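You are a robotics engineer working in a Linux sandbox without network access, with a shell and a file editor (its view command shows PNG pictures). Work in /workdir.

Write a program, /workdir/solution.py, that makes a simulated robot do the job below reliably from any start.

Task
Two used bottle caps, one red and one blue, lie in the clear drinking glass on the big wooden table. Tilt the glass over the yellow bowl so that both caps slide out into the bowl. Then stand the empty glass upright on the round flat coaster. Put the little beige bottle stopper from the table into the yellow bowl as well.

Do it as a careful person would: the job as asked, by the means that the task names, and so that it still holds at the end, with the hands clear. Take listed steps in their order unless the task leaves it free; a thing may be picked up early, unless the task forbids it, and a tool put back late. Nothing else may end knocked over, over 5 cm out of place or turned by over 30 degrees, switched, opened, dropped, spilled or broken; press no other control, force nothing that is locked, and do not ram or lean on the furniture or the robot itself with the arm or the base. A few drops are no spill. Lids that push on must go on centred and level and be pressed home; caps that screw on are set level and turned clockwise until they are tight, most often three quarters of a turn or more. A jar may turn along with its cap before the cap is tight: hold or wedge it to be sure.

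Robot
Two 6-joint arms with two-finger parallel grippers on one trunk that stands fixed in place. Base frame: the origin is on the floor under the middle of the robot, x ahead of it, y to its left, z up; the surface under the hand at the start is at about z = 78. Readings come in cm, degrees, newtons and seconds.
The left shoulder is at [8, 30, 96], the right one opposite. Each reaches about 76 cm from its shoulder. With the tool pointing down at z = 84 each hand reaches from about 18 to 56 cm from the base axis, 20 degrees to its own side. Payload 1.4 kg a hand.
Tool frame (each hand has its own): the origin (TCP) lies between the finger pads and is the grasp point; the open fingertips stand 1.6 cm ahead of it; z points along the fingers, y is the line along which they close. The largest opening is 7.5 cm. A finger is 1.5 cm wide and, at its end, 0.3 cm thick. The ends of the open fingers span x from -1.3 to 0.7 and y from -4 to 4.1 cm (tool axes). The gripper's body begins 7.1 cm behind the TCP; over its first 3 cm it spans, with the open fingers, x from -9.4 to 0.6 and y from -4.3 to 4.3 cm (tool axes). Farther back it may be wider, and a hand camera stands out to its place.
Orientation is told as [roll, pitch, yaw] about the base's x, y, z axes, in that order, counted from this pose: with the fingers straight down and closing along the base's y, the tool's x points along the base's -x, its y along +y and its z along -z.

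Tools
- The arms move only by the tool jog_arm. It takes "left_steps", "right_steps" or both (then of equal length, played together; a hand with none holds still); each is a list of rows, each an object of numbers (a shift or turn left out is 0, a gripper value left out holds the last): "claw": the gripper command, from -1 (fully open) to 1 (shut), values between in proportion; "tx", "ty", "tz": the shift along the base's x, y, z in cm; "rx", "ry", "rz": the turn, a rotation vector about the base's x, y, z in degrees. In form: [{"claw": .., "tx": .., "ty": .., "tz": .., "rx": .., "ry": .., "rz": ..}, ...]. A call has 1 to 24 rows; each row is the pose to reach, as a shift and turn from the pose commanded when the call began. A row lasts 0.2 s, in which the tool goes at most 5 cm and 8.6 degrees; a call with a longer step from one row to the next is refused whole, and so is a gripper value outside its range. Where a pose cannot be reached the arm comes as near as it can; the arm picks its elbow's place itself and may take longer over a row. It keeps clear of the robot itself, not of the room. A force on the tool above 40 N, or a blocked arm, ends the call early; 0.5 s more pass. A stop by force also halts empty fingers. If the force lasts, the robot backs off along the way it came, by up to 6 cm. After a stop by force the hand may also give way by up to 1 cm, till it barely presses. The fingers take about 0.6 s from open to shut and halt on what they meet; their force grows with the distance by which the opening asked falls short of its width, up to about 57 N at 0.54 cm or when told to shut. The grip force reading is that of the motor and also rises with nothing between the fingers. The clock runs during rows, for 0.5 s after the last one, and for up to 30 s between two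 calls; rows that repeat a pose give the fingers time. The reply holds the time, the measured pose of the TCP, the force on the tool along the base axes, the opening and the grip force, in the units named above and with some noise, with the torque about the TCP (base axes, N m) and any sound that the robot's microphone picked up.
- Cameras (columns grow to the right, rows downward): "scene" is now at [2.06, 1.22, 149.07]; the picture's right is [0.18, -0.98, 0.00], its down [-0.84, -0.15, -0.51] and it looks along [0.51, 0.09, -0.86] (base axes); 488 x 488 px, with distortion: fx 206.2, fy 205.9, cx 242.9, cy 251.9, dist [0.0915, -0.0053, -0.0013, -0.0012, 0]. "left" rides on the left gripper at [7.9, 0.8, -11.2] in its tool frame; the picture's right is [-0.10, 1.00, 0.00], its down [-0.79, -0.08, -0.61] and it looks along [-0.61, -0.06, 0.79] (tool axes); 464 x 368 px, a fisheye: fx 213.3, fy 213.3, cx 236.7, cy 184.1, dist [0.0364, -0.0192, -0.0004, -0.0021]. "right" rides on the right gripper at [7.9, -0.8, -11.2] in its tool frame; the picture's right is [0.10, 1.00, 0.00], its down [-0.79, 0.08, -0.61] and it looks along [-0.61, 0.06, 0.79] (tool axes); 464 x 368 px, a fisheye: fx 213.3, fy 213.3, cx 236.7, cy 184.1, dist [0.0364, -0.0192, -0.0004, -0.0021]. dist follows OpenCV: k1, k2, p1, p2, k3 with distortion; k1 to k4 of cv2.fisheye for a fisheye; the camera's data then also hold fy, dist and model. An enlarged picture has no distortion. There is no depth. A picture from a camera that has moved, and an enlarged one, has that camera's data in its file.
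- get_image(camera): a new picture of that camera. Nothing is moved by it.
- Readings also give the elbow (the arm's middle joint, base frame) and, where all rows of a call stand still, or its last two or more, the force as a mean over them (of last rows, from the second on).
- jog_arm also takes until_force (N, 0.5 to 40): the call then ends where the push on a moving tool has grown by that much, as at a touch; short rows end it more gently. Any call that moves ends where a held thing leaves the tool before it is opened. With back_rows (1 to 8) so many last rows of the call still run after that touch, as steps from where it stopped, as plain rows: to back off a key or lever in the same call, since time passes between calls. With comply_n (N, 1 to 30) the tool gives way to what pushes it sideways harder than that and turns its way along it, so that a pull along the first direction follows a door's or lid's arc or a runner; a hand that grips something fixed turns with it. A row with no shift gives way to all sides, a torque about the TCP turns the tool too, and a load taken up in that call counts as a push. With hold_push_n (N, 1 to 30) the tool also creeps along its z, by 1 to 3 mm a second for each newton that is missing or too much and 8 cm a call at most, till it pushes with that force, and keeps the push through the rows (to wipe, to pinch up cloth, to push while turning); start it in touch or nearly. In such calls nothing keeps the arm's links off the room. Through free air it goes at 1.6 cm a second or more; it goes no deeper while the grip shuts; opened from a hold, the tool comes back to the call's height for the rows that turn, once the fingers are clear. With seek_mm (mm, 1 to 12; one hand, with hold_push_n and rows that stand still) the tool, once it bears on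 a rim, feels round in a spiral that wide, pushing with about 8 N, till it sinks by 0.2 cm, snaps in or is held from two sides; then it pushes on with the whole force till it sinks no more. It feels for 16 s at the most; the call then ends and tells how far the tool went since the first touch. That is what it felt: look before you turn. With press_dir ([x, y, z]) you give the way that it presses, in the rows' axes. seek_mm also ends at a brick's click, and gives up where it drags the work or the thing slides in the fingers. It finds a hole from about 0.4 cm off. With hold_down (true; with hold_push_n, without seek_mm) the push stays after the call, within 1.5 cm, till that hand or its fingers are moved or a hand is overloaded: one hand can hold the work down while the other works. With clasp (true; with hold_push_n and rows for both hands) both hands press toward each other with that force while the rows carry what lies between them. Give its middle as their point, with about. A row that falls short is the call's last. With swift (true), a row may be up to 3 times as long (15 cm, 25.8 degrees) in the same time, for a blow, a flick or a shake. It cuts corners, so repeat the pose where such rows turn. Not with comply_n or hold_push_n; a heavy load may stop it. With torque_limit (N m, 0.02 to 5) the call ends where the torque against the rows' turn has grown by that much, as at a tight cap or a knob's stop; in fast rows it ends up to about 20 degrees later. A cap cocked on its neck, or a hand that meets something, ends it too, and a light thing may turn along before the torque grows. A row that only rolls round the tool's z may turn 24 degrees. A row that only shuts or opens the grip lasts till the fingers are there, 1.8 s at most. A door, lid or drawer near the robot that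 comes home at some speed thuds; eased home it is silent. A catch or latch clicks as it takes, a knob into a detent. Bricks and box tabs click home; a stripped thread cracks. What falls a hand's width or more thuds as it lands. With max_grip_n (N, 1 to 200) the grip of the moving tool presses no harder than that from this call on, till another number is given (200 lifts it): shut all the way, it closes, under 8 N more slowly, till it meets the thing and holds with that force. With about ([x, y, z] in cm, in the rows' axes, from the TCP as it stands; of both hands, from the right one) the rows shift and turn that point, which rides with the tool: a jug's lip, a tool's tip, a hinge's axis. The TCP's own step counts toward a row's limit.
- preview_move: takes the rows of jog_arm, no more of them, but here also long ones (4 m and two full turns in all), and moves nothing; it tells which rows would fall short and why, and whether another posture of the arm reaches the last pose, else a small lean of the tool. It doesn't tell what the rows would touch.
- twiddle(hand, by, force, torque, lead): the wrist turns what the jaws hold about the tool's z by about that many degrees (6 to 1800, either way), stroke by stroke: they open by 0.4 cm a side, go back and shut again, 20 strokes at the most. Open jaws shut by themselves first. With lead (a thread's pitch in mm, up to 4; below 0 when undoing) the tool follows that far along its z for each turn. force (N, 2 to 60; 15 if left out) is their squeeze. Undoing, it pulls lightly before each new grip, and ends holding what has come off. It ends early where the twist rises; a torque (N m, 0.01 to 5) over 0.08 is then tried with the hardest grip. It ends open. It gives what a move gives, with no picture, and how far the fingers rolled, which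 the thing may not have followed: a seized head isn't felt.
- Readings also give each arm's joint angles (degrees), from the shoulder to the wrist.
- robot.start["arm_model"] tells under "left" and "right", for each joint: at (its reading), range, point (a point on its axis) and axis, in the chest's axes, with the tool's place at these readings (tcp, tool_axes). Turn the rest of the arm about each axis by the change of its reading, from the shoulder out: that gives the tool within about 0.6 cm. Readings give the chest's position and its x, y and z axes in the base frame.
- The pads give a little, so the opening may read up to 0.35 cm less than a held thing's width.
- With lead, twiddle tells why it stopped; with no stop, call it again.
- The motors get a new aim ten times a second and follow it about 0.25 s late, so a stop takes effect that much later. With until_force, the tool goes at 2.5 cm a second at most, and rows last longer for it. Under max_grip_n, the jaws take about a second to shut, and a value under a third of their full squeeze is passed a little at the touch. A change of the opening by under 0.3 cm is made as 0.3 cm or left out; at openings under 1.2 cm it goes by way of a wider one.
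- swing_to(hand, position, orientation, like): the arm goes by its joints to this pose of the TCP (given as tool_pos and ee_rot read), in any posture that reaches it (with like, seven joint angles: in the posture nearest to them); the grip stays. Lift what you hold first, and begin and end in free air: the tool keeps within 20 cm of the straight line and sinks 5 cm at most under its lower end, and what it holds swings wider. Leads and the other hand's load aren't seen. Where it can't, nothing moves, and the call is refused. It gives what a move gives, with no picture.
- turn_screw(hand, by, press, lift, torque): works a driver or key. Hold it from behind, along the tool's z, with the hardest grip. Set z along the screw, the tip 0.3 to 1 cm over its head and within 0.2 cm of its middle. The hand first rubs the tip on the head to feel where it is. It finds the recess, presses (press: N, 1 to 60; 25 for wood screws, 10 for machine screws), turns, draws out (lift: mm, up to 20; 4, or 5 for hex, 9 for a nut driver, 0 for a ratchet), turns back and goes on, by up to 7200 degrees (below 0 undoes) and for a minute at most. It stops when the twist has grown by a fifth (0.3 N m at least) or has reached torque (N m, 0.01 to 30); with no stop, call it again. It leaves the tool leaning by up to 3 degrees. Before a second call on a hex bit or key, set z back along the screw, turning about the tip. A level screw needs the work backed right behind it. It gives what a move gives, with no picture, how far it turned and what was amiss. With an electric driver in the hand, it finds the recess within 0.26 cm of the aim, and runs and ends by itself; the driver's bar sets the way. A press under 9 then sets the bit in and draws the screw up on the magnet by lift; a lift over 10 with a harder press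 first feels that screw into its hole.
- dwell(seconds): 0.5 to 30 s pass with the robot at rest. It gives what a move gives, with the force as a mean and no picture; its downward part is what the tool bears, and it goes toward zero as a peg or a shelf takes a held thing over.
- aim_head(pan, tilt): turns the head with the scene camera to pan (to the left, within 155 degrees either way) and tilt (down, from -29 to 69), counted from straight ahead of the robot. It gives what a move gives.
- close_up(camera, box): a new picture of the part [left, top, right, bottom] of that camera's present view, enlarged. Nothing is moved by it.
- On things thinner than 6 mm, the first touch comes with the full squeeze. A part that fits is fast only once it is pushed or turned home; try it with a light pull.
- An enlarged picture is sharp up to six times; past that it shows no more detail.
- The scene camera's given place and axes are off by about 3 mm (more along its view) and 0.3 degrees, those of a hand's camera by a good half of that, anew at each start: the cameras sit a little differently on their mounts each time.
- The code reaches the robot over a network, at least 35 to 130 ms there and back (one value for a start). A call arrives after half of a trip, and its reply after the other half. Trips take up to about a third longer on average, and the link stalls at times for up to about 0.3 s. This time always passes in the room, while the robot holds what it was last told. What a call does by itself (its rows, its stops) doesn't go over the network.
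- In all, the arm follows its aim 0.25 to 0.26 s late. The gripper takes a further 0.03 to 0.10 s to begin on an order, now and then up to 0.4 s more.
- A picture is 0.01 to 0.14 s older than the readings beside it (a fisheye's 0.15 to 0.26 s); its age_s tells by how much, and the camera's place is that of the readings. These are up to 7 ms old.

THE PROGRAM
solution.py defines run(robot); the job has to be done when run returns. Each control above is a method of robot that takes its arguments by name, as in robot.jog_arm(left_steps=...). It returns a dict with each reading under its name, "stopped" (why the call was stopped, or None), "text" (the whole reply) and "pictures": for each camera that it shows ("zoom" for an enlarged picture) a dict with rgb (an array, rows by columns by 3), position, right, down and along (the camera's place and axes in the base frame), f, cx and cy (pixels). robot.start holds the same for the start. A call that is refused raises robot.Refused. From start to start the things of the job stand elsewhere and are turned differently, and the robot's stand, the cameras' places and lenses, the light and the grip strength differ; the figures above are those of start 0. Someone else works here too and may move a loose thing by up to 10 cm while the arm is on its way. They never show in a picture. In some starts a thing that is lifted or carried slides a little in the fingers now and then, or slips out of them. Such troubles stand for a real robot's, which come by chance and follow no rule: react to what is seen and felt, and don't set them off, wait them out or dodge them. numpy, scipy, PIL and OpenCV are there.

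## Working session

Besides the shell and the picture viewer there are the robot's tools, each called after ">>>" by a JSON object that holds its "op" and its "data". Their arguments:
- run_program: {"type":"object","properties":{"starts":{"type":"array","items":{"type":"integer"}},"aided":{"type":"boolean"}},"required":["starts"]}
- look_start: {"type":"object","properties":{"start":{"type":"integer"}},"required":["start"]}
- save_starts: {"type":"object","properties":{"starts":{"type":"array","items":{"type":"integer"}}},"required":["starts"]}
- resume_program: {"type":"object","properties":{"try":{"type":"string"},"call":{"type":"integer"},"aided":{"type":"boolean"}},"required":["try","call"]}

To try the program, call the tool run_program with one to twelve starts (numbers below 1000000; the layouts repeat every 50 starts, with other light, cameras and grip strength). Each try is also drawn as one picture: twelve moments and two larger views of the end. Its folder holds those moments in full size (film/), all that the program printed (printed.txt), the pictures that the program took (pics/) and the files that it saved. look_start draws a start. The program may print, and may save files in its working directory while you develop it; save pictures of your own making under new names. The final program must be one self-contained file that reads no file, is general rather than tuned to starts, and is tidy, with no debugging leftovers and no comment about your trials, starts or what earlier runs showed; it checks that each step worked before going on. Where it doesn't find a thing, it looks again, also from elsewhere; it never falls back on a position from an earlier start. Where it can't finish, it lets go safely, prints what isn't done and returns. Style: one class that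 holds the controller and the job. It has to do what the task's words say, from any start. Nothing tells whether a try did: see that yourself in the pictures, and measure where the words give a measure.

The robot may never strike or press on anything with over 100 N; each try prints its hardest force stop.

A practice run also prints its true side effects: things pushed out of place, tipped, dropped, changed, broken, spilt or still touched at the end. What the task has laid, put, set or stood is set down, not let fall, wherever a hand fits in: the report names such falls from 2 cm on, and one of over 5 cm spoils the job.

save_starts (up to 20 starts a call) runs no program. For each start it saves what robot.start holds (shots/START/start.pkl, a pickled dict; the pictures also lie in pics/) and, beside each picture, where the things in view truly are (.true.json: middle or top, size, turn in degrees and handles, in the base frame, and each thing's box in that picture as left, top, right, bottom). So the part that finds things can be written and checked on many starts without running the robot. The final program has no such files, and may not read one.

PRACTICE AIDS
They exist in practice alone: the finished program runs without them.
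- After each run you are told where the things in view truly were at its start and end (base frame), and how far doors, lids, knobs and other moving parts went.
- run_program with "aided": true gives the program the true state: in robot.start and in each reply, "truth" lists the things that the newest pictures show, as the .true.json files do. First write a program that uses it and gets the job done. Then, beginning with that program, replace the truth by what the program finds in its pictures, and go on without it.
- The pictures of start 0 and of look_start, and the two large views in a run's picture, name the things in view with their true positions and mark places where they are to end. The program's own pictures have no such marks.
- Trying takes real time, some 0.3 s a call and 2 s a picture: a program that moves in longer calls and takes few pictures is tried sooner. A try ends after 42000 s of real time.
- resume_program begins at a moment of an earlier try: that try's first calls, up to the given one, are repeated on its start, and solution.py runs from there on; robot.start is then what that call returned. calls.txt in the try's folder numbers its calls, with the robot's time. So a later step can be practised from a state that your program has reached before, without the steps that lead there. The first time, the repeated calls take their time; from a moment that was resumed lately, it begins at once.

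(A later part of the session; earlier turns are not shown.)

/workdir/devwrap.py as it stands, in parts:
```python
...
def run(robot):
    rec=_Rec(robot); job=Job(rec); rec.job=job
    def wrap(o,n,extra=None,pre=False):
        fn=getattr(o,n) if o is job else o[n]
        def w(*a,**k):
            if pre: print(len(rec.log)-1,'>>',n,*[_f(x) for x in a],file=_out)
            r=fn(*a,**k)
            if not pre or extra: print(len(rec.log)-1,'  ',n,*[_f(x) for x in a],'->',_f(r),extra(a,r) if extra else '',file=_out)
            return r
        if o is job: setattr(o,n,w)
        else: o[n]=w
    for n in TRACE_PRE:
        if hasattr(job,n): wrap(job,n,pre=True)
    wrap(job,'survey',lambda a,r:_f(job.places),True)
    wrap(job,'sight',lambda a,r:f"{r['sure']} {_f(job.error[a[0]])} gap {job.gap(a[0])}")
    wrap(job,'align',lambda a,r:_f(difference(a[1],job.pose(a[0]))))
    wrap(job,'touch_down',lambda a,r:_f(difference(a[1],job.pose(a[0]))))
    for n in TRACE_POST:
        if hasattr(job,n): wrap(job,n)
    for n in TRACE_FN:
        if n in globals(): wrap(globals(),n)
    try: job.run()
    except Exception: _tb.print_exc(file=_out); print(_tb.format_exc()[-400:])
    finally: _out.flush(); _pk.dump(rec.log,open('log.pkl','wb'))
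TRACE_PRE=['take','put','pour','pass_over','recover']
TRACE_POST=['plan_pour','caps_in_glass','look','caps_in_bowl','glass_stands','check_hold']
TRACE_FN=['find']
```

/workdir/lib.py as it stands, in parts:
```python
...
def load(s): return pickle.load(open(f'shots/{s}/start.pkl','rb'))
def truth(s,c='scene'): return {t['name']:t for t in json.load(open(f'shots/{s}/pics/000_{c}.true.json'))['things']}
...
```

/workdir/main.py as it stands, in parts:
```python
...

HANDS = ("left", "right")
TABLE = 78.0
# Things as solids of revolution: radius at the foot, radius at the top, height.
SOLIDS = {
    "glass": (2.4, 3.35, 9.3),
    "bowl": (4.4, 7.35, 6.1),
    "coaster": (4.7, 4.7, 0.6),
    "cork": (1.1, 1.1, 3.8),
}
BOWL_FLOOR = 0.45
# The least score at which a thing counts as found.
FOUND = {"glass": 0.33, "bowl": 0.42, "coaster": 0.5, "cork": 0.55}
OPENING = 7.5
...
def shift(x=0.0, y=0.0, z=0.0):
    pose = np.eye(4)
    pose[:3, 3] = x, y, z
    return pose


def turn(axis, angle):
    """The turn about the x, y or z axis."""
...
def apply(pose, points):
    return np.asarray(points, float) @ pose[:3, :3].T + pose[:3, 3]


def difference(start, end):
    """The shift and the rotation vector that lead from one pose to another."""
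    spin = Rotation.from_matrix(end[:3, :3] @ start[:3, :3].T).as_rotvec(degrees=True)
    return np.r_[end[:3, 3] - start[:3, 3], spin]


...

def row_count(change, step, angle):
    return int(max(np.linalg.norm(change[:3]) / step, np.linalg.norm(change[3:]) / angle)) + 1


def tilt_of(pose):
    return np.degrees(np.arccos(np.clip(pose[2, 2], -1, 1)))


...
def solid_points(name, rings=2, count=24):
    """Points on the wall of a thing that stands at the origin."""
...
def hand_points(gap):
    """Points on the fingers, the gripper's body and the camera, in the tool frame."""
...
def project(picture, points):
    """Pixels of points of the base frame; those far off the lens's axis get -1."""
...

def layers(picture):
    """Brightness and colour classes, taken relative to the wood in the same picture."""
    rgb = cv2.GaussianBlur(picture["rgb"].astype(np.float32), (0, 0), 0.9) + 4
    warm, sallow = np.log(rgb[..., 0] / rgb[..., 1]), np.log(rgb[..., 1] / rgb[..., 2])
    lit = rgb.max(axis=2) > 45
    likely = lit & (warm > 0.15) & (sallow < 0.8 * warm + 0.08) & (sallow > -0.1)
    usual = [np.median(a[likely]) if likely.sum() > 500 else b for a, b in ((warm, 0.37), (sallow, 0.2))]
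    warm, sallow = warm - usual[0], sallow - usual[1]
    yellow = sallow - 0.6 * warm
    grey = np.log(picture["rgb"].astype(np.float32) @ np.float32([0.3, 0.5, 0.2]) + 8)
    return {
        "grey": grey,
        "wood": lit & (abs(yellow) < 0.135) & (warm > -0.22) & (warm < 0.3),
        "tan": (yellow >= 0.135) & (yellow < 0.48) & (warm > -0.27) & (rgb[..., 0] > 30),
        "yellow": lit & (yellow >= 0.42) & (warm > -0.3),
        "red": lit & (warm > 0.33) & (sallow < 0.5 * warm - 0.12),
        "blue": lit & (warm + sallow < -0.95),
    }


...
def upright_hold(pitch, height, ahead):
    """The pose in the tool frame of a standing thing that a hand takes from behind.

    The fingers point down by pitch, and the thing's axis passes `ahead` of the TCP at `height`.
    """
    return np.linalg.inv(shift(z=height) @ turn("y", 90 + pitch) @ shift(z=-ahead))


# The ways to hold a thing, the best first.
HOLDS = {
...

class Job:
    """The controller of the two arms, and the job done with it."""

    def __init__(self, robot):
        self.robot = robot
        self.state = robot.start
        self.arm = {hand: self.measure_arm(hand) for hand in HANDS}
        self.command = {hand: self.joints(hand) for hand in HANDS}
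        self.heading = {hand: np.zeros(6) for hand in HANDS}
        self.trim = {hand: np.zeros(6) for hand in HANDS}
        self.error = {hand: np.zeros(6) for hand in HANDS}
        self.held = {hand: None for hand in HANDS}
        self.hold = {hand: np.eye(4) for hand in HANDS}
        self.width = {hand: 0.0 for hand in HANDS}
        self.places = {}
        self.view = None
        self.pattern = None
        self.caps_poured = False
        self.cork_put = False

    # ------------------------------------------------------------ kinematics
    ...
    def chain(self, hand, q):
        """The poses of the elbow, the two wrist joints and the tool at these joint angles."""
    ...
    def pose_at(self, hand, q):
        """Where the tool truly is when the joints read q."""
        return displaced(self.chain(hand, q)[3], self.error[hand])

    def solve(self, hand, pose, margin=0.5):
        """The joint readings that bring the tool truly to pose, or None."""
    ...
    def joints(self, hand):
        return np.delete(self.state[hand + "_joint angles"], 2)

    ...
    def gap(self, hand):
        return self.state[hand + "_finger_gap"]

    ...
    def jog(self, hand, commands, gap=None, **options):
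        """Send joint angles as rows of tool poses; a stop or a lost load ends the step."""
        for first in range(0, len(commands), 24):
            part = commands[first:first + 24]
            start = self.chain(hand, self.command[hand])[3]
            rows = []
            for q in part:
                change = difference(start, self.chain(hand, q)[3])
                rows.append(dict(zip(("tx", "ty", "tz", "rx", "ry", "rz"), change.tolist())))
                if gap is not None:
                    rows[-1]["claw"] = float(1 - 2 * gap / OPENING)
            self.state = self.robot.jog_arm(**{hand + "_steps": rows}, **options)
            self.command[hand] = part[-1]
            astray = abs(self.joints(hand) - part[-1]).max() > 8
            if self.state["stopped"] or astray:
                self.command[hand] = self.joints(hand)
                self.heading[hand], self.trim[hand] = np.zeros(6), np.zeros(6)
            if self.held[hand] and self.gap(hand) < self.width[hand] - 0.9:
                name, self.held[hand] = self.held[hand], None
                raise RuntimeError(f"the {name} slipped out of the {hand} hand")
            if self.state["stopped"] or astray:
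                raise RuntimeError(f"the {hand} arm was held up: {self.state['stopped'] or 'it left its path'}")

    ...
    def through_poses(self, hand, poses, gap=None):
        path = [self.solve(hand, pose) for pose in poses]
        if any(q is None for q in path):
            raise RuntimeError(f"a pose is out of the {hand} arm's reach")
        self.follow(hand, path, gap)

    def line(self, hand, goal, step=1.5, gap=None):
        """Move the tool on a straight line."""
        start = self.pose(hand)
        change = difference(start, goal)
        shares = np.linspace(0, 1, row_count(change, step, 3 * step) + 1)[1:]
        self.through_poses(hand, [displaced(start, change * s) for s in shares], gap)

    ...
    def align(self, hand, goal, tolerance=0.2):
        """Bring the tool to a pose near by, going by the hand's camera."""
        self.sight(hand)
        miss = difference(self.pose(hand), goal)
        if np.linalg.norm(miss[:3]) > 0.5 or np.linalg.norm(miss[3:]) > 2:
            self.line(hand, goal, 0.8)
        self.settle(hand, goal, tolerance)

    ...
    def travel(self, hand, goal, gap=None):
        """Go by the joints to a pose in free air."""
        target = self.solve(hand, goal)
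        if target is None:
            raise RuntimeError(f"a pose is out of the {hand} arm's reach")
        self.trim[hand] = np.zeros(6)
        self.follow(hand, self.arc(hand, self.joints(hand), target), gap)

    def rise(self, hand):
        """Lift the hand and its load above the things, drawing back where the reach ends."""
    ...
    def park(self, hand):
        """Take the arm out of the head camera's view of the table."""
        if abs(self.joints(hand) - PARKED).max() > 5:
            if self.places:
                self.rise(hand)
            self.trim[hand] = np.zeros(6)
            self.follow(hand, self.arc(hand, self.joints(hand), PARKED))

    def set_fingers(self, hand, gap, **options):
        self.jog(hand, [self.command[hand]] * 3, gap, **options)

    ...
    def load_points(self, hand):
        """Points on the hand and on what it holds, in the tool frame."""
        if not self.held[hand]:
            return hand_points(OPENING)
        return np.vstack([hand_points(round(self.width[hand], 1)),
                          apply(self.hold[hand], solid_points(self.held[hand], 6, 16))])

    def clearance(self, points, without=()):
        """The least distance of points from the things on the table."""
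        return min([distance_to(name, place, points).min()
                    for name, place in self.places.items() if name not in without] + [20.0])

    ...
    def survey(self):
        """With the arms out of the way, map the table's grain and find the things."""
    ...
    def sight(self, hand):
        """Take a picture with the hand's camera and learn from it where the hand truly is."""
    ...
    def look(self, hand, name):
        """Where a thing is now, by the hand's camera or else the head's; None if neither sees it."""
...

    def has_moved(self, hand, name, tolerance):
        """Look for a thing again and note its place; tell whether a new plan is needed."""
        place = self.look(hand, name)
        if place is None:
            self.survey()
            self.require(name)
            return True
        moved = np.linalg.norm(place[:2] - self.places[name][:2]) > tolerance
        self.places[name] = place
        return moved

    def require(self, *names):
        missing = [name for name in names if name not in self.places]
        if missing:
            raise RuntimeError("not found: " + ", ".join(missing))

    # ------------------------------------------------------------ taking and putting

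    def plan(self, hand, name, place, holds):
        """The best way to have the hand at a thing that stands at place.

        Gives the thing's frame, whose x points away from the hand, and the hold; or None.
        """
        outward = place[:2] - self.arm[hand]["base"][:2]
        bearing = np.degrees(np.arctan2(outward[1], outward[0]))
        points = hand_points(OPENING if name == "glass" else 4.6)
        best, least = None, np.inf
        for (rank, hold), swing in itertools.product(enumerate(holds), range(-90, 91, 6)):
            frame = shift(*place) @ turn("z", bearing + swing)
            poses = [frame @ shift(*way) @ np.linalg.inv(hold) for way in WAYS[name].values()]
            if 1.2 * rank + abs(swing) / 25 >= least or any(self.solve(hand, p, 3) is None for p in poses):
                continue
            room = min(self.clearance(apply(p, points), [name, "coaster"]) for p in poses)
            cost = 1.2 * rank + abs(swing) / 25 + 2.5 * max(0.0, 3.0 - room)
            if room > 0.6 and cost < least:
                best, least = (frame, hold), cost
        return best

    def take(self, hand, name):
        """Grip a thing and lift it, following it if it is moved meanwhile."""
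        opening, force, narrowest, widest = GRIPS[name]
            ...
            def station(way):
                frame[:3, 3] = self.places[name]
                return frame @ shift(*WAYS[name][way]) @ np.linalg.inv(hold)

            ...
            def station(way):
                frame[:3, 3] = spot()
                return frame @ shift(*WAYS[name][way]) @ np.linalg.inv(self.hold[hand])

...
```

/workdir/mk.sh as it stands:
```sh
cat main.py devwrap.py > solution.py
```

View /workdir/v/m0.png

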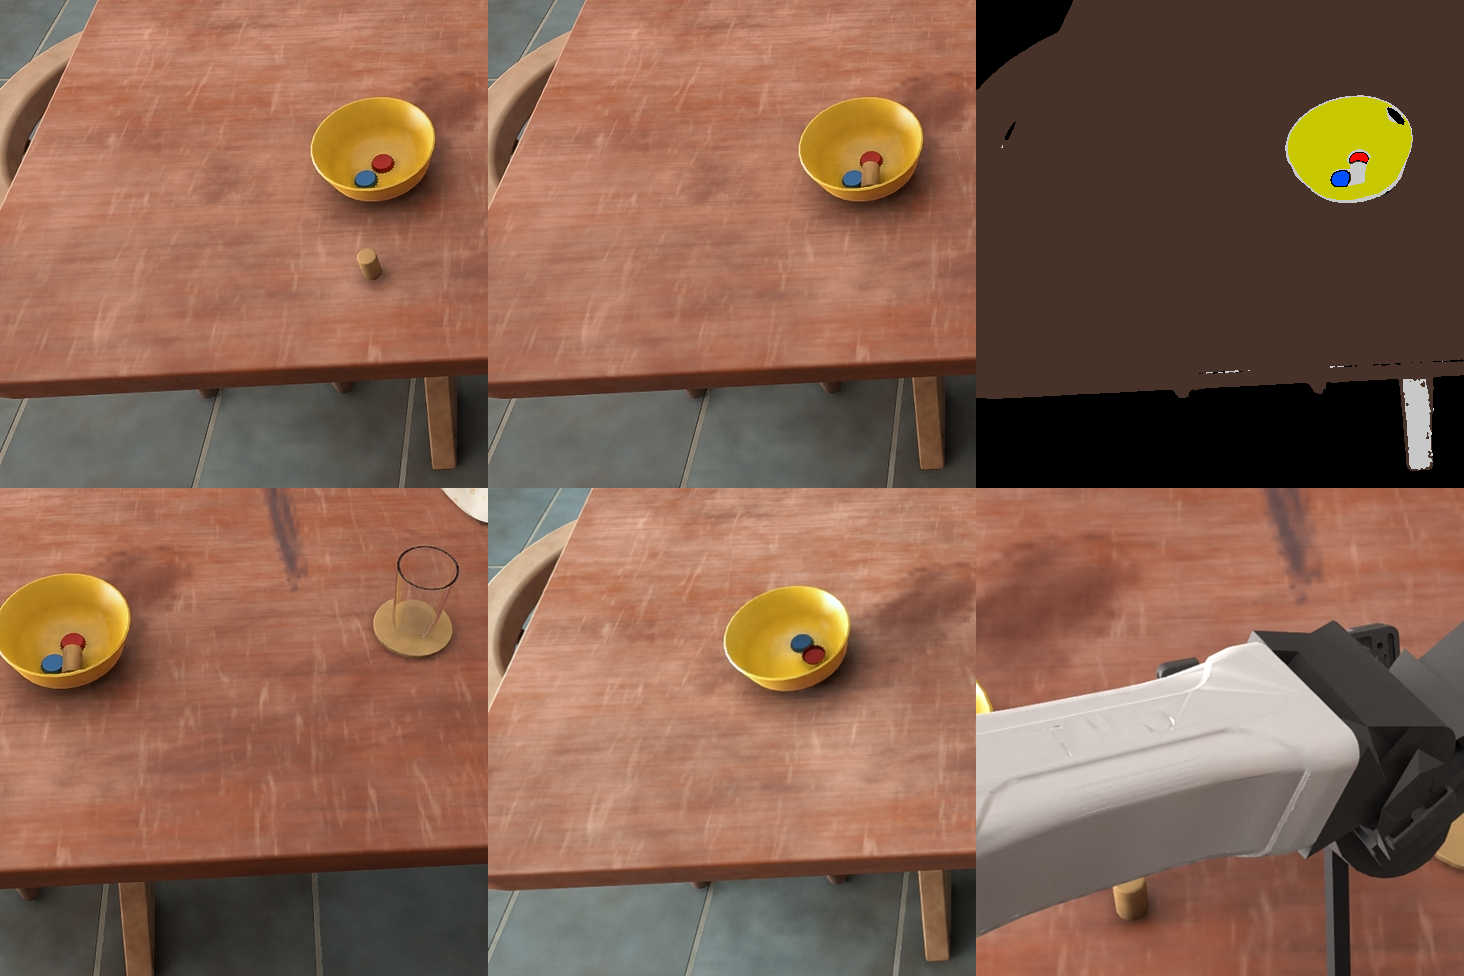

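```bash
cd /workdir && cp main.py main_v1.py && cat > edit1.py <<'E'
s=open('main.py').read()
a=s.index('# The ways to hold a thing, the best first.'); b=s.index('class Job:')
s=s[:a]+'''def station(pose, way):
    """The tool's pose moved by (ahead, left, up), where ahead is the way that the hand faces."""
    return shift(*turn("z", facing(pose))[:3, :3] @ way) @ pose


def facing(pose):
    return np.degrees(np.arctan2(-pose[0, 1], pose[1, 1]))


# The ways to hold a thing, the best first.
HOLDS = {
    "glass": [upright_hold(33, 4.2, 0.5), upright_hold(40, 3.6, 0.9), upright_hold(27, 5.5, 0.4)],
    "cork": [upright_hold(pitch, 1.7, 0.4) for pitch in (68, 58, 80, 49)],
}
# Stations of the hand about the pose in which it grips or lets go.
WAYS = {
    "glass": {"above": (-9, 0, 10), "before": (-9.5, 0, 3), "back": (-6.5, 0, 2), "near": (-3.5, 0, 1),
              "over": (0, 0, 2.5), "lifted": (-1, 0, 8), "at": (0, 0, 0)},
    "cork": {"above": (-2, 0, 11), "before": (0, 0, 7), "near": (0, 0, 4), "over": (0, 0, 2),
             "at": (0, 0, 0)},
}
# Opening around a thing, the grip's force, and the widths between which it is in the fingers.
GRIPS = {"glass": (OPENING, 40, 5.0, 6.9), "cork": (4.6, 20, 1.5, 2.7)}
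# The tilt at which the caps lie safe, and how far short of the bowl's middle the lip stays.
POUR_START, POUR_LEAD = 58, 3.0


'''+s[b:]
s=s.replace('''        self.caps_poured = False
        self.cork_put = False
''','''        self.seen_in = {}
''')
s=s.replace('"coaster": 0.5, "cork": 0.55}','"coaster": 0.5, "cork": 0.62}')
a=s.index('    def has_moved(self')
s=s[:a]+'''    def has_moved(self, hand, name, tolerance):
        """Look for a thing again and note its place; tell whether a new plan is needed."""
        place = self.look(hand, name)
        if place is None:
            return False
        moved = np.linalg.norm(place[:2] - self.places[name][:2]) > tolerance
        self.places[name] = place
        return moved

    def require(self, *names):
        missing = [name for name in names if name not in self.places]
        if missing:
            raise RuntimeError("not found: " + ", ".join(missing))

    # ------------------------------------------------------------ planning

    def choose(self, hand, name, options, gap, wanted=3.0):
        """The cheapest of (cost, pose) whose stations the arm reaches with room to spare, or None."""
        best, least = None, np.inf
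        for cost, pose in sorted(options, key=lambda option: option[0]):
            stations = [station(pose, way) for way in WAYS[name].values()]
            if cost < least and all(self.solve(hand, s, 3) is not None for s in stations):
                room = min(self.clearance(apply(s, hand_points(gap)), [name, "coaster"]) for s in stations)
                cost += 2.5 * max(0.0, wanted - room)
                if room > 0.6 and cost < least:
                    best, least = pose, cost
        return best

    def swings(self, hand, place):
        """Level frames at a place, turned from the arm's own direction, each with its cost."""
        outward = place[:2] - self.arm[hand]["base"][:2]
        bearing = np.degrees(np.arctan2(outward[1], outward[0]))
        return [(abs(swing) / 25, shift(*place) @ turn("z", bearing + swing)) for swing in range(-90, 91, 6)]

    def plan(self, hand, name, place, holds):
        """The tool's pose for having a thing that stands at place in one of these holds, or None."""
        options = [(cost + 1.2 * rank, frame @ np.linalg.inv(hold))
                   for cost, frame in self.swings(hand, place) for rank, hold in enumerate(holds)]
        return self.choose(hand, name, options, GRIPS[name][0])

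    def plan_into_bowl(self, hand):
        """The tool's pose with the held thing on the bowl's floor, as steep as the arm reaches."""
        name, options = self.held[hand], []
        middle = apply(self.hold[hand], [0, 0, SOLIDS[name][2] / 2])
        for (cost, frame), pitch, ahead in itertools.product(
                self.swings(hand, self.places["bowl"])[10:-10], range(68, 27, -5), (0.0, 1.5, -1.5)):
            pose = frame @ shift(ahead) @ turn("y", 90 + pitch) @ shift(*-middle)
            lift = TABLE + BOWL_FLOOR - apply(pose, self.load_points(hand))[:, 2].min()
            options += [(cost + (68 - pitch) / 20 + abs(ahead) / 2 + 3 * drop, shift(z=lift + drop) @ pose)
                        for drop in (0.0, 0.7, 1.4)]
        return self.choose(hand, name, options, round(self.width[hand] + 1.5, 1), 1.6)

    def free_spots(self, name):
        """Places between the arms with room for a thing, the roomiest and most central first."""
        spots = [np.array([x, y, TABLE]) for x in np.arange(41.0, 60.0, 3) for y in np.arange(-15.0, 16.0, 3)]
        room = [min(self.clearance(spot + solid_points(name)), 6.0) for spot in spots]
        order = np.argsort([np.linalg.norm(s[:2] - [49, 0]) / 5 - r for s, r in zip(spots, room)])
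        return [spots[k] for k in order if room[k] > 1.5]

    # ------------------------------------------------------------ taking and putting

    def approach(self, hand, name, target, planner, ways, gap=None):
        """Go through the stations of planner()'s pose, planning anew when the target has moved.

        Gives that pose as corrected by the last look, or None where the planner finds none.
        """
        for _ in range(6):
            pose = planner()
            if pose is None:
                return None
            for way in ways:
                if way == "above":
                    self.travel(hand, station(pose, WAYS[name][way]), gap)
                else:
                    self.line(hand, station(pose, WAYS[name][way]))
                if target:
                    last = self.places[target]
                    if self.has_moved(hand, target, 1.0):
                        self.rise(hand)
                        break
                    pose = shift(*self.places[target] - last) @ pose
            else:
                return pose
        raise RuntimeError(f"the {target} doesn't stay where it was seen")

    def take(self, name, goal):
        """Grip and lift a thing with the hand nearest to the goal that reaches it; give that hand."""
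        self.require(name)
        opening, force, narrowest, widest = GRIPS[name]
        for hand in sorted(HANDS, key=lambda h: np.linalg.norm(goal[:2] - self.arm[h]["base"][:2])):
            pose = self.approach(hand, name, name, lambda: self.plan(hand, name, self.places[name], HOLDS[name]),
                                 ("above", "before"), opening)
            if pose is not None:
                break
            self.park(hand)
        else:
            raise RuntimeError(f"the {name} is out of reach")
        for way, step in (("near", 1.0), ("at", 0.7)):
            self.line(hand, station(pose, WAYS[name][way]), step)
            self.align(hand, station(pose, WAYS[name][way]), 0.25)
        self.set_fingers(hand, 0.0, max_grip_n=force)
        if not narrowest < self.gap(hand) < widest:
            self.let_go(hand, name)
            raise RuntimeError(f"the {hand} hand missed the {name}")
        self.hold[hand] = np.linalg.inv(self.pose(hand)) @ shift(*self.places.pop(name)) @ turn("z", facing(pose))
        self.hold[hand][1, 3] = 0.0
        self.held[hand], self.width[hand] = name, self.gap(hand)
        self.rise(hand)
        return hand

    def put(self, hand, target, planner):
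        """Set the held thing down with the tool at planner()'s pose; tell whether there was one."""
        name = self.held[hand]
        pose = self.approach(hand, name, target, planner, ("above", "over"))
        if pose is None:
            return False
        self.align(hand, station(pose, WAYS[name]["over"]), 0.3)
        self.touch_down(hand, pose, 0.3 if target == "bowl" else 2.5)
        if target != "bowl":
            self.places[name] = (pose @ self.hold[hand])[:3, 3]
        self.let_go(hand, name)
        return True

    def touch_down(self, hand, rest, beyond):
        """Lower the held thing in small steps until the hand no longer follows."""
        heights = [self.pose(hand)[2, 3] - rest[2, 3]]
        for aim in np.arange(heights[0] - 0.3, -beyond, -0.3):
            self.through_poses(hand, [shift(z=aim) @ rest])
            heights.append(self.pose(hand)[2, 3] - rest[2, 3])
            behind = heights[-1] - aim
            stalled = len(heights) > 2 and heights[-3] - heights[-1] < 0.22
            if stalled and behind > (0.4 if heights[-1] < 0.5 else 1.0):
                break
        self.through_poses(hand, [shift(z=heights[-1]) @ rest])

    def let_go(self, hand, name):
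        """Open the fingers and draw the hand off the thing."""
        opening = min(GRIPS[name][0], self.width[hand] + 1.5) if self.held[hand] else GRIPS[name][0]
        self.held[hand] = None
        self.set_fingers(hand, OPENING if name == "glass" else opening)
        self.line(hand, station(self.pose(hand), WAYS[name]["before"]), 1.0)
        self.rise(hand)

    def set_aside(self, hand):
        """Stand the held thing on the table where either hand can take it."""
        name, other = self.held[hand], HANDS[1 - HANDS.index(hand)]
        for spot in self.free_spots(name):
            if (self.plan(other, name, spot, HOLDS[name][:1]) is not None
                    and self.put(hand, None, lambda: self.plan(hand, name, spot, [self.hold[hand]]))):
                return
        raise RuntimeError(f"no room to stand the {name} on the table")

    # ------------------------------------------------------------ pouring

    def pour_pose(self, hand, side, azimuth, tilt, above=0.0):
        """The tool's pose with the glass tilted over the bowl, as low as the hand allows.

        The glass tips towards azimuth, over the point of its lip that lies `side` degrees round
        from the one farthest from the hand.
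        """
        _, radius, height = SOLIDS["glass"]
        lip = self.hold[hand] @ turn("z", side) @ shift(radius, 0, height)
        pose = (shift(*self.places["bowl"]) @ turn("z", azimuth) @ shift(-POUR_LEAD)
                @ turn("y", tilt) @ np.linalg.inv(lip))
        points = apply(pose, self.load_points(hand))
        floor = np.full(len(points), TABLE + above)
        for name, place in self.places.items():
            apart = np.linalg.norm(points[:, :2] - place[:2], axis=1) - SOLIDS[name][1]
            floor = np.maximum(floor, place[2] + SOLIDS[name][2] - 3 * np.maximum(apart - 1.5, 0))
        return shift(z=(floor + 1.6 - points[:, 2]).max()) @ pose

    def plan_pour(self, hand, deepest):
        """The side and azimuth of the lowest pour that the arm can do to this tilt, or None."""
        start, options = self.joints(hand), []
        for side, azimuth in itertools.product(range(-70, 71, 10), range(0, 360, 10)):
            path = []
            for tilt in (deepest, 98, 80, POUR_START):
                pose = self.pour_pose(hand, side, azimuth, tilt, 7.0 * (tilt == POUR_START))
                q = self.solve(hand, pose, 3)
                if q is None:
                    break
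                links = np.array([link[:3, 3] for link in self.chain(hand, q)[:3]])
                if min(self.clearance(links), links[:, 2].min() - TABLE) < 6.5:
                    break
                path.append((q, apply(pose @ self.hold[hand], [0, 0, SOLIDS["glass"][2]])[2]))
            else:
                leeway = min(min(self.leeway(hand, q), (q[2] - self.arm[hand]["bend"] - 6) / 3) for q, _ in path)
                cost = (path[1][1] + 0.25 * max(0.0, 10 - leeway) + (abs(side) / 50) ** 3
                        + abs(path[-1][0] - start).max() / 60)
                options.append((cost, side, azimuth, [q for q, _ in path[::-1]]))
        for _, side, azimuth, path in sorted(options, key=lambda option: option[0])[:12]:
            on_the_way = [tilt_of(self.pose_at(hand, q) @ self.hold[hand]) for q in np.linspace(start, path[0], 12)]
            if max(on_the_way) < POUR_START + 10 and self.allowed(hand, [start] + path):
                return side, azimuth
        return None

    def allowed(self, hand, corners):
        """Whether the robot would follow this path by the joints without falling short."""
        start = self.chain(hand, self.command[hand])[3]
        path = [q for a, b in zip(corners, corners[1:]) for q in np.linspace(a, b, 6)[1:]]
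        rows = [as_row(difference(start, self.chain(hand, q)[3])) for q in path]
        return "fall short" not in self.robot.preview_move(**{hand + "_steps": rows})["text"]

    def caps_in_glass(self, hand):
        """Whether the hand's camera shows a cap at the bottom of the held glass."""
        picture = self.sight(hand)
        bottom = silhouette(picture, apply(self.pose(hand) @ self.hold[hand], solid_points("glass", 4)[:48]))
        bottom &= ~silhouette(picture, self.places["bowl"] + solid_points("bowl") * [0.8, 0.8, 0.7])
        return max((picture[colour] & bottom).sum() for colour in COLOURS) > 60

    def pour(self, hand):
        """Tilt the held glass over the bowl until it is empty; tell whether this hand can."""
        tilts = [116, 110, 105]
        for _ in range(6):
            for deepest in tilts:
                choice = self.plan_pour(hand, deepest)
                if choice:
                    break
            else:
                return False
            self.travel(hand, self.pour_pose(hand, *choice, POUR_START, 7.0))
            if self.has_moved(hand, "bowl", 1.5):
                continue
            self.line(hand, self.pour_pose(hand, *choice, 72), 1.0)
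            if self.has_moved(hand, "bowl", 1.5):
                self.rise(hand)
                continue
            self.align(hand, self.pour_pose(hand, *choice, 72), 0.4)
            path = [self.pour_pose(hand, *choice, tilt) for tilt in np.arange(74, deepest + 1, 1.5)]
            self.through_poses(hand, path)
            self.state = self.robot.dwell(seconds=1.0)
            self.through_poses(hand, [shift(z=0.6) @ pose for pose in path[::-2]])
            self.line(hand, self.pour_pose(hand, *choice, POUR_START, 7.0))
            if not self.caps_in_glass(hand):
                return True
            tilts = [deepest + 14, deepest + 7, deepest]
        raise RuntimeError("the glass is not emptied over the bowl")

    # ------------------------------------------------------------ the job

    def stand_on_coaster(self, hand):
        def planner():
            top = self.places["coaster"] + [0, 0, SOLIDS["coaster"][2]]
            return self.plan(hand, "glass", top, [self.hold[hand]])

        if not self.put(hand, "coaster", planner):
            self.set_aside(hand)

    def put_into_bowl(self, name):
        hand = self.take(name, self.places["bowl"])
        if not self.put(hand, "bowl", lambda: self.plan_into_bowl(hand)):
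            self.set_aside(hand)

    def run(self):
        self.survey()
        hand = self.take("glass", self.places["bowl"])
        self.pour(hand)
        self.stand_on_coaster(hand)
        self.survey()
        if np.linalg.norm(self.places["glass"] - self.places["coaster"]) > 2:
            self.stand_on_coaster(self.take("glass", self.places["coaster"]))
            self.survey()
        self.put_into_bowl("cork")
        self.survey()


def run(robot):
    Job(robot).run()
'''
s=s.replace('''                change = difference(start, self.chain(hand, q)[3])
                rows.append(dict(zip(("tx", "ty", "tz", "rx", "ry", "rz"), change.tolist())))
''','''                rows.append(as_row(difference(start, self.chain(hand, q)[3])))
''')
s=s.replace('''def row_count(change''','''def as_row(change):
    return dict(zip(("tx", "ty", "tz", "rx", "ry", "rz"), change.tolist()))


def row_count(change''')
s=s.replace('''def layers(picture):''','''def silhouette(picture, points):
    """The mask of the pixels that the hull of these points covers."""
    pixels = project(picture, points)
    mask = np.zeros(picture["rgb"].shape[:2], np.uint8)
    pixels = pixels[(pixels != -1).any(axis=1)]
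    if len(pixels):
        cv2.fillConvexPoly(mask, cv2.convexHull(pixels.round().astype(np.int32)), 1)
    return mask > 0


def layers(picture):''')
s=s.replace('HANDS = ("left", "right")\n','HANDS = ("left", "right")\nCOLOURS = ("red", "blue")\n')
open('main.py','w').write(s)
E
python edit1.py && python - <<'E'
s=open('/workdir/devwrap.py').read()
s=s.replace("TRACE_PRE=['take','put','pour','pass_over','recover']","TRACE_PRE=['take','put','pour','set_aside','recover','let_go','approach']").replace("print(_tb.format_exc()[-400:])","print(_tb.format_exc().strip().split('\\n')[-1])")
s=s.replace("'check_hold']","'check_hold','plan_into_bowl']")
open('/workdir/devwrap.py','w').write(s)
E
cat > t8.py <<'E'
import time,types
from main import *
from lib import load,truth
np.set_printoptions(linewidth=200,suppress=True,precision=1)
for s in range(30):
    st=load(s); T={}
    for c in('left','right','scene'): T.update(truth(s,c))
    J=Job(types.SimpleNamespace(start=st)); J.allowed=lambda *a:True
    J.places={n:np.r_[T[m]['centre'][:2],78] for n,m in(('glass','ribbed glass'),('bowl','enamel bowl'),('coaster','cork coaster'),('cork','cork'))}
    def d(h,P):
        if P is None: return '-'
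        o=P[:2,3]-J.arm[h]['base'][:2]; return f"{np.degrees(np.arcsin(-P[2,2])):.0f}/{(facing(P)-np.degrees(np.arctan2(o[1],o[0]))+180)%360-180:.0f}"
    def grab(n):
        P=J.plan('left',n,J.places[n],HOLDS[n])
        J.hold['left']=np.linalg.inv(P)@shift(*J.places.pop(n))@turn('z',facing(P)); J.held['left']=n; J.width['left']=6.0 if n=='glass' else 2.1
        J.state=dict(st); J.state['left_joint angles']=np.insert(J.solve('left',shift(z=8)@P),2,0); return d('left',P)
    t=time.time(); out=[grab('glass')]
    ch=J.plan_pour('left',116); out.append(ch)
    if ch: P=J.pour_pose('left',*ch,98); out+= [round(apply(P@J.hold['left']@turn('z',ch[0]),[3.35,0,9.3])[2]-78,1)]
    top=J.places['coaster']+[0,0,.6]
    out+=['coaster',d('left',J.plan('left','glass',top,[J.hold['left']])),d('right',J.plan('right','glass',top,HOLDS['glass'][:1])),'cork',grab('cork')]
    P=J.plan_into_bowl('left'); out+=[d('left',P)]
    if P is not None: out+=[apply(P@J.hold['left'],[0,0,1.9])-J.places['bowl'],round(J.clearance(apply(P,hand_points(3.6))),1)]
    print(s,*out,round(time.time()-t,1))
E
python t8.py
```

```text
0 33/0 (-30, 270) 7.7 coaster - 33/0 cork 68/6 68/0 [0.  0.  2.4] 2.1 0.2
1 33/6 (30, 80) 7.7 coaster 33/6 33/0 cork 68/0 68/0 [0.  0.  2.4] 2.1 0.2
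2 33/12 (30, 80) 7.7 coaster - 33/0 cork 68/0 68/0 [0.  0.  2.4] 2.1 0.2
3 33/54 (10, 90) 7.6 coaster 33/0 33/0 cork 68/0 68/0 [0.  0.  2.4] 2.1 0.2
4 33/12 (30, 70) 7.7 coaster - 33/0 cork 58/18 63/0 [0.  0.  2.4] 1.9 0.2
5 33/0 (-40, 270) 8.5 coaster - 33/0 cork 68/0 53/0 [0.  0.  2.6] 1.2 0.2
6 33/0 (-30, 270) 7.7 coaster 33/0 33/0 cork 68/0 68/0 [0.  0.  2.4] 2.1 0.2
7 33/36 (60, 70) 9.7 coaster - 33/0 cork 58/0 28/0 [ 1.5 -0.2  4.6] 1.0 0.2
8 33/6 (40, 70) 8.5 coaster - 33/0 cork 68/0 53/0 [0.  0.  2.6] 1.2 0.2
9 33/42 (20, 60) 7.7 coaster - 33/0 cork 68/0 68/0 [0.  0.  2.4] 2.1 0.2
10 33/0 (30, 60) 7.7 coaster 33/0 33/0 cork 68/-36 68/0 [0.  0.  2.4] 2.1 0.2
11 33/-30 (-30, 280) 7.7 coaster - 33/0 cork 68/0 63/0 [0.  0.  2.4] 1.9 0.2
12 33/18 (30, 70) 7.7 coaster - 33/0 cork 68/0 58/0 [0.  0.  2.5] 1.6 0.2
13 33/30 (30, 80) 7.7 coaster - 33/0 cork 68/0 68/0 [0.  0.  2.4] 2.1 0.2
14 33/0 (-30, 280) 7.7 coaster 33/0 33/0 cork 68/0 68/0 [0.  0.  2.4] 2.1 0.2
15 33/-12 (-30, 270) 7.7 coaster - 33/0 cork 58/0 58/0 [0.  0.  2.4] 1.5 0.2
16 33/-30 (-40, 250) 8.5 coaster - 33/0 cork 68/0 58/0 [-0.   0.   2.5] 1.6 0.2
17 33/0 (40, 90) 8.5 coaster - 33/0 cork 68/0 58/0 [0.  0.  2.5] 1.6 0.2
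18 33/30 (30, 70) 7.7 coaster 33/0 33/0 cork 68/0 68/0 [0.  0.  2.4] 2.1 0.2
19 33/0 (-30, 290) 7.7 coaster 33/0 33/0 cork 68/0 68/0 [0.  0.  2.4] 2.1 0.2
20 33/0 (40, 80) 8.5 coaster - 33/0 cork 68/0 53/0 [ 0.  -0.   2.6] 1.2 0.2
21 33/0 (-50, 270) 9.2 coaster 33/0 33/0 cork 68/0 53/0 [0.  0.  2.6] 1.2 0.2
22 27/0 (-30, 290) 7.7 coaster 27/0 33/0 cork 68/0 68/0 [0.  0.  2.4] 2.1 0.3
23 40/0 (-20, 270) 7.7 coaster 40/0 33/0 cork 68/0 68/0 [0.  0.  2.4] 2.1 0.2
24 33/0 (30, 60) 7.7 coaster 33/0 33/-18 cork 80/-66 68/0 [0.  0.  2.5] 2.2 0.3
25 33/18 (30, 50) 7.7 coaster - 33/0 cork 68/0 68/0 [0.  0.  2.4] 2.1 0.2
26 33/-24 (-30, 260) 7.7 coaster 33/0 33/0 cork 68/0 63/0 [0.  0.  2.4] 1.9 0.2
27 33/0 (60, 70) 9.7 coaster 33/0 33/0 cork 68/0 28/0 [ 1.5 -0.2  4.6] 1.0 0.2
28 33/18 (20, 70) 7.7 coaster 33/0 33/0 cork 68/0 68/0 [0.  0.  2.4] 2.1 0.2
29 33/0 (40, 80) 8.5 coaster - 33/0 cork 68/0 53/0 [0.  0.  2.6] 1.2 0.2
```

```bash
cd /workdir && cat > t12.py <<'E'
import time,types
from main import *
from lib import load,truth
np.set_printoptions(linewidth=200,suppress=True,precision=1)
for s in (7,27):
    st=load(s); T={}
    for c in('left','right','scene'): T.update(truth(s,c))
    J=Job(types.SimpleNamespace(start=st))
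    b=np.r_[T['enamel bowl']['centre'][:2],78]; J.places={'bowl':b}; print(b,J.arm['left']['base'],np.linalg.norm(b[:2]-J.arm['left']['base'][:2]))
    fr=J.swings('left',b)[15][1]
    for p in (48,43,38,33,28):
        o=[]
        for ah in (0,-1.5,-2.5):
          for z in (2.7,3.4,4.1):
            P=fr@shift(ah,0,z)@turn('y',90+p)
            o.append(''.join('.x'[J.solve('left',station(P,w),3) is None] for w in WAYS['cork'].values())+f' {J.clearance(apply(P,hand_points(3.6))):.1f}')
        print(p,*o,sep=' | ')
E
python t12.py
```

```text
[72.5 22.2 78. ] [ 6. 30. 96.] 66.98567682721433
48 | xxxxx 0.8 | xxxxx 1.3 | xxxxx 1.7 | xxxx. 0.0 | xxxx. 0.5 | xxxx. 1.0 | .x... -0.2 | .x... -0.1 | .x... 0.4
43 | .x... 0.4 | .xx.. 0.9 | xxx.. 1.4 | ..... -0.3 | ..... 0.1 | ..... 0.7 | ..... -0.3 | ..... -0.2 | ..... 0.1
38 | ..... 0.0 | ..... 0.4 | ..... 1.0 | ..... -0.2 | ..... -0.2 | ..... 0.3 | ..... -0.1 | ..... -0.2 | ..... -0.2
33 | ..... -0.2 | ..... -0.1 | ..... 0.5 | ..... -0.1 | ..... -0.2 | ..... 0.0 | ..... -0.2 | ..... -0.2 | ..... -0.1
28 | ..... -0.2 | ..... -0.2 | ..... -0.0 | ..... -0.2 | ..... -0.2 | ..... -0.1 | ..... -0.3 | ..... -0.2 | ..... -0.3
[71.  19.6 78. ] [ 6. 30. 96.] 65.82832293169864
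48 | xxxxx 0.8 | xxxxx 1.3 | xxxxx 1.7 | ..... 0.0 | .x... 0.5 | .x... 1.0 | ..... -0.2 | ..... -0.1 | ..... 0.4
43 | ..... 0.4 | ..... 0.9 | ..... 1.4 | ..... -0.3 | ..... 0.1 | ..... 0.7 | ..... -0.3 | ..... -0.2 | ..... 0.1
38 | ..... 0.0 | ..... 0.4 | ..... 1.0 | ..... -0.2 | ..... -0.2 | ..... 0.3 | ..... -0.1 | ..... -0.2 | ..... -0.2
33 | ..... -0.2 | ..... -0.1 | ..... 0.5 | ..... -0.1 | ..... -0.2 | ..... 0.0 | ..... -0.2 | ..... -0.2 | ..... -0.1
28 | ..... -0.2 | ..... -0.2 | ..... -0.0 | ..... -0.2 | ..... -0.2 | ..... -0.1 | ..... -0.3 | ..... -0.2 | ..... -0.3
```

```bash
cd /workdir && python - <<'E'
s=open('main.py').read()
a=s.index('        name, options = self.held[hand], []'); b=s.index('        return self.choose(hand, name, options, round(')
s=s[:a]+'''        name, options = self.held[hand], []
        points = apply(self.hold[hand], solid_points(name))
        for (cost, frame), pitch, ahead, drop in itertools.product(
                self.swings(hand, self.places["bowl"])[10:-10], range(68, 32, -5),
                (0.0, 0.8, -0.8, -1.6), (0.0, 0.5, 1.0, 1.6, 2.4)):
            pose = frame @ shift(ahead) @ turn("y", 90 + pitch) @ shift(*-points.mean(axis=0))
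            pose[2, 3] += TABLE + BOWL_FLOOR + drop - apply(pose, points)[:, 2].min()
            if apply(pose, hand_points(0.0))[:, 2].min() > TABLE + BOWL_FLOOR + 0.2:
                options.append((cost + (68 - pitch) / 20 + abs(ahead) / 2 + 2 * drop, pose))
'''+s[b:]
s=s.replace('upright_hold(pitch, 1.7, 0.4) for','upright_hold(pitch, 2.4, 0.4) for')
open('main.py','w').write(s)
E
python t8.py | awk '{ $2=$3=$4=$5=$6=$7=$8=""; print}' | egrep "^(5|7|8|20|27|12) " ; sh mk.sh
```

```text
5        cork 68/0 53/0 [0. 0. 2.6] 1.5 0.3
7        cork 58/0 38/0 [ 0.8 -0.1 3.6] 1.3 0.4
8        cork 68/0 53/0 [-0. -0. 2.6] 1.5 0.3
12        cork 68/0 58/0 [0. 0. 2.5] 1.8 0.3
20        cork 68/0 53/0 [0. 0. 2.6] 1.5 0.3
27        cork 68/0 43/0 [ 0.8 -0.1 3.1] 1.4 0.3
```

>>> {"op": "run_program", "data": {"starts": [3,4,5,6,7,8,9,10,11,12,13,14], "aided": true}}

```text
start 3: the program ran to its end; ended at 146 s after 105 calls; force stops 0; side effects: none; picture: runs/009_start3/film.png
truly, at the start (base frame, cm): ribbed glass middle [51.0, 0.0, 82.7], turned 90.0 degrees; enamel bowl middle [52.3, 22.7, 81.1], turned -50.0 degrees; cork coaster middle [49.6, -17.6, 78.3], turned 108.0 degrees; cork middle [42.5, 6.0, 79.9], turned -156.0 degrees
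truly, at the end (base frame, cm): ribbed glass middle [50.0, -18.3, 83.3], turned 21.0 degrees; enamel bowl middle [52.3, 22.7, 81.1], turned -50.0 degrees; used crown cap middle [50.9, 21.0, 78.7], turned -25.0 degrees; used crown cap middle [54.6, 22.0, 78.7], turned 32.0 degrees; cork coaster middle [49.6, -17.6, 78.3], turned 108.0 degrees; cork middle [52.8, 25.4, 79.5], turned 96.0 degrees

start 4: the program ran to its end; ended at 189 s after 136 calls; force stops 0; side effects: none; picture: runs/009_start4/film.png
truly, at the start (base frame, cm): ribbed glass middle [56.0, 0.0, 82.7], turned 90.0 degrees; enamel bowl middle [60.8, 15.8, 81.1], turned -15.0 degrees; cork coaster middle [52.3, -29.8, 78.3], turned 49.0 degrees; cork middle [48.7, 15.4, 79.9], turned 12.0 degrees
truly, at the end (base frame, cm): ribbed glass middle [52.8, -29.8, 83.3], turned 48.0 degrees; enamel bowl middle [60.8, 15.8, 81.1], turned -15.0 degrees; used crown cap middle [59.3, 17.7, 78.7], turned -13.0 degrees; used crown cap middle [60.3, 14.4, 78.7], turned -88.0 degrees; cork coaster middle [52.3, -29.8, 78.3], turned 49.0 degrees; cork middle [60.4, 15.8, 80.9], turned -2.0 degrees

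start 5: the program ran to its end; ended at 187 s after 130 calls; force stops 0; side effects: none; picture: runs/009_start5/film.png
truly, at the start (base frame, cm): ribbed glass middle [51.0, 0.0, 82.7], turned 90.0 degrees; enamel bowl middle [66.5, 22.0, 81.1], turned -76.0 degrees; cork coaster middle [43.5, -31.2, 78.3], turned 115.0 degrees; cork middle [40.6, 16.1, 79.9], turned 83.0 degrees
truly, at the end (base frame, cm): ribbed glass middle [43.8, -31.2, 83.3], turned 54.0 degrees; enamel bowl middle [66.7, 22.3, 81.1], turned -75.0 degrees; used crown cap middle [64.6, 24.0, 78.7], turned 97.0 degrees; cork coaster middle [43.5, -31.2, 78.3], turned 115.0 degrees; cork middle [67.0, 22.5, 80.3], turned 96.0 degrees

start 6: the program ran to its end; ended at 140 s after 99 calls; force stops 0; side effects: none; picture: runs/009_start6/film.png
truly, at the start (base frame, cm): ribbed glass middle [51.0, 5.0, 82.7], turned 90.0 degrees; enamel bowl middle [59.1, 19.5, 81.1], turned -110.0 degrees; cork coaster middle [50.0, -7.4, 78.3], turned 18.0 degrees; cork middle [42.4, 8.6, 79.9], turned -79.0 degrees; bread cloth middle [81.1, -46.9, 86.2], its own corners [[107.3, -56.4, 78.1], [88.9, -22.1, 78.1], [56.1, -36.7, 78.1], [73.3, -71.3, 78.1]], 56% lying open
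truly, at the end (base frame, cm): ribbed glass middle [50.2, -7.4, 83.3], turned 78.0 degrees; enamel bowl middle [59.1, 19.5, 81.1], turned -110.0 degrees; used crown cap middle [59.3, 22.1, 78.7], turned 17.0 degrees; used crown cap middle [61.7, 19.2, 78.7], turned -105.0 degrees; cork coaster middle [50.0, -7.4, 78.3], turned 18.0 degrees; cork middle [59.0, 19.5, 80.3], turned -60.0 degrees

start 7: the program ran to its end; ended at 196 s after 137 calls; force stops 0; side effects: none; picture: runs/009_start7/film.png
truly, at the start (base frame, cm): ribbed glass middle [56.0, -5.0, 82.7], turned 90.0 degrees; enamel bowl middle [72.5, 22.2, 81.1], turned 119.0 degrees; cork coaster middle [49.2, -27.2, 78.3], turned 28.0 degrees; cork middle [49.6, -5.4, 79.9], turned -62.0 degrees
truly, at the end (base frame, cm): ribbed glass middle [49.6, -27.7, 83.3], turned 0.0 degrees; enamel bowl middle [72.7, 22.6, 81.1], turned 119.0 degrees; cork coaster middle [49.2, -27.2, 78.3], turned 28.0 degrees; cork middle [74.4, 22.5, 80.9], turned -32.0 degrees

start 8: the program ran to its end; ended at 192 s after 142 calls; force stops 0; side effects: none; picture: runs/009_start8/film.png
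truly, at the start (base frame, cm): ribbed glass middle [51.0, -5.0, 82.7], turned 90.0 degrees; enamel bowl middle [65.6, 17.4, 81.1], turned 139.0 degrees; cork coaster middle [61.8, -17.0, 78.3], turned -107.0 degrees; cork middle [43.7, 7.5, 79.9], turned -99.0 degrees
truly, at the end (base frame, cm): ribbed glass middle [62.2, -17.4, 83.3], turned 42.0 degrees; enamel bowl middle [65.6, 17.4, 81.1], turned 139.0 degrees; used crown cap middle [65.5, 18.0, 78.7], turned -31.0 degrees; used crown cap middle [68.1, 16.5, 78.7], turned 66.0 degrees; cork coaster middle [61.8, -17.0, 78.3], turned -107.0 degrees; cork middle [66.0, 17.3, 80.9], turned -80.0 degrees

start 9: the program ran to its end; ended at 200 s after 149 calls; force stops 0; side effects: none; picture: runs/009_start9/film.png
truly, at the start (base frame, cm): ribbed glass middle [56.0, -5.0, 82.7], turned 90.0 degrees; enamel bowl middle [50.6, 11.5, 81.1], turned 20.0 degrees; cork coaster middle [68.9, -21.8, 78.3], turned 85.0 degrees; cork middle [46.7, -7.0, 79.9], turned 8.0 degrees
truly, at the end (base frame, cm): ribbed glass middle [69.2, -21.7, 83.3], turned 35.0 degrees; enamel bowl middle [50.6, 11.5, 81.1], turned 20.0 degrees; used crown cap middle [49.3, 10.4, 78.7], turned -59.0 degrees; used crown cap middle [52.7, 12.1, 78.7], turned -55.0 degrees; cork coaster middle [68.9, -21.8, 78.3], turned 85.0 degrees; cork middle [50.7, 11.6, 80.9], turned 27.0 degrees

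start 10: the program ran to its end; ended at 148 s after 100 calls; force stops 0; side effects: none; picture: runs/009_start10/film.png
truly, at the start (base frame, cm): ribbed glass middle [51.0, 0.0, 82.7], turned 90.0 degrees; enamel bowl middle [49.4, 20.2, 81.1], turned -2.0 degrees; cork coaster middle [60.1, -14.4, 78.3], turned 63.0 degrees; cork middle [55.0, 9.7, 79.9], turned -136.0 degrees
truly, at the end (base frame, cm): ribbed glass middle [59.9, -14.6, 83.3], turned 83.0 degrees; enamel bowl middle [49.4, 20.2, 81.1], turned -2.0 degrees; used crown cap middle [51.0, 18.3, 78.7], turned 150.0 degrees; used crown cap middle [47.2, 18.6, 78.7], turned 112.0 degrees; cork coaster middle [60.1, -14.4, 78.3], turned 63.0 degrees; cork middle [49.4, 20.3, 80.3], turned -91.0 degrees

start 11: the program ran to its end; ended at 204 s after 145 calls; force stops 0; side effects: none; picture: runs/009_start11/film.png
truly, at the start (base frame, cm): ribbed glass middle [51.0, 0.0, 82.7], turned 90.0 degrees; enamel bowl middle [61.9, 33.2, 81.1], turned -6.0 degrees; cork coaster middle [43.9, -30.1, 78.3], turned 35.0 degrees; cork middle [43.8, -4.5, 79.9], turned -179.0 degrees
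truly, at the end (base frame, cm): ribbed glass middle [44.1, -30.3, 83.3], turned 18.0 degrees; enamel bowl middle [61.9, 33.2, 81.1], turned -6.0 degrees; used crown cap middle [63.0, 35.5, 78.7], turned -124.0 degrees; used crown cap middle [60.4, 33.2, 78.7], turned 110.0 degrees; cork coaster middle [44.0, -30.1, 78.3], turned 35.0 degrees; cork middle [64.0, 32.9, 79.5], turned -93.0 degrees
RuntimeError: the left arm was held up: it left its path

start 12: the program ran to its end; ended at 146 s after 102 calls; force stops 0; side effects: none; picture: runs/009_start12/film.png
truly, at the start (base frame, cm): ribbed glass middle [56.0, 0.0, 82.7], turned 90.0 degrees; enamel bowl middle [62.6, 15.6, 81.1], turned -128.0 degrees; cork coaster middle [64.0, -10.4, 78.3], turned 88.0 degrees; cork middle [49.0, 1.8, 79.9], turned 87.0 degrees
truly, at the end (base frame, cm): ribbed glass middle [64.1, -10.3, 83.3], turned 87.0 degrees; enamel bowl middle [62.6, 15.6, 81.1], turned -128.0 degrees; used crown cap middle [60.7, 13.9, 78.7], turned -22.0 degrees; used crown cap middle [64.2, 13.4, 78.7], turned 156.0 degrees; cork coaster middle [64.0, -10.4, 78.3], turned 88.0 degrees; cork middle [62.7, 15.6, 80.3], turned 124.0 degrees

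start 13: the program ran to its end; ended at 199 s after 134 calls; force stops 0; side effects: none; picture: runs/009_start13/film.png
truly, at the start (base frame, cm): ribbed glass middle [51.0, 0.0, 82.7], turned 90.0 degrees; enamel bowl middle [57.5, 31.1, 81.1], turned 45.0 degrees; cork coaster middle [43.8, -32.0, 78.3], turned 76.0 degrees; cork middle [43.8, 0.1, 79.9], turned 119.0 degrees
truly, at the end (base frame, cm): ribbed glass middle [44.0, -32.1, 83.3], turned 10.0 degrees; enamel bowl middle [57.5, 31.1, 81.1], turned 45.0 degrees; used crown cap middle [59.4, 31.6, 78.7], turned -155.0 degrees; used crown cap middle [57.8, 28.4, 78.7], turned 151.0 degrees; cork coaster middle [43.8, -32.0, 78.3], turned 76.0 degrees; cork middle [55.8, 30.4, 79.5], turned 108.0 degrees

start 14: the program ran to its end; ended at 191 s after 136 calls; force stops 0; side effects: none; picture: runs/009_start14/film.png
truly, at the start (base frame, cm): ribbed glass middle [56.0, 5.0, 82.7], turned 90.0 degrees; enamel bowl middle [59.6, 34.5, 81.1], turned 144.0 degrees; cork coaster middle [55.1, -13.4, 78.3], turned -13.0 degrees; cork middle [58.2, 14.9, 79.9], turned -87.0 degrees
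truly, at the end (base frame, cm): ribbed glass middle [54.9, -13.3, 83.3], turned 84.0 degrees; enamel bowl middle [59.6, 34.5, 81.1], turned 144.0 degrees; used crown cap middle [60.8, 35.8, 78.7], turned -53.0 degrees; used crown cap middle [61.9, 32.8, 78.7], turned 71.0 degrees; cork coaster middle [55.1, -13.3, 78.3], turned -13.0 degrees; cork middle [58.0, 33.4, 79.5], turned -53.0 degrees
```

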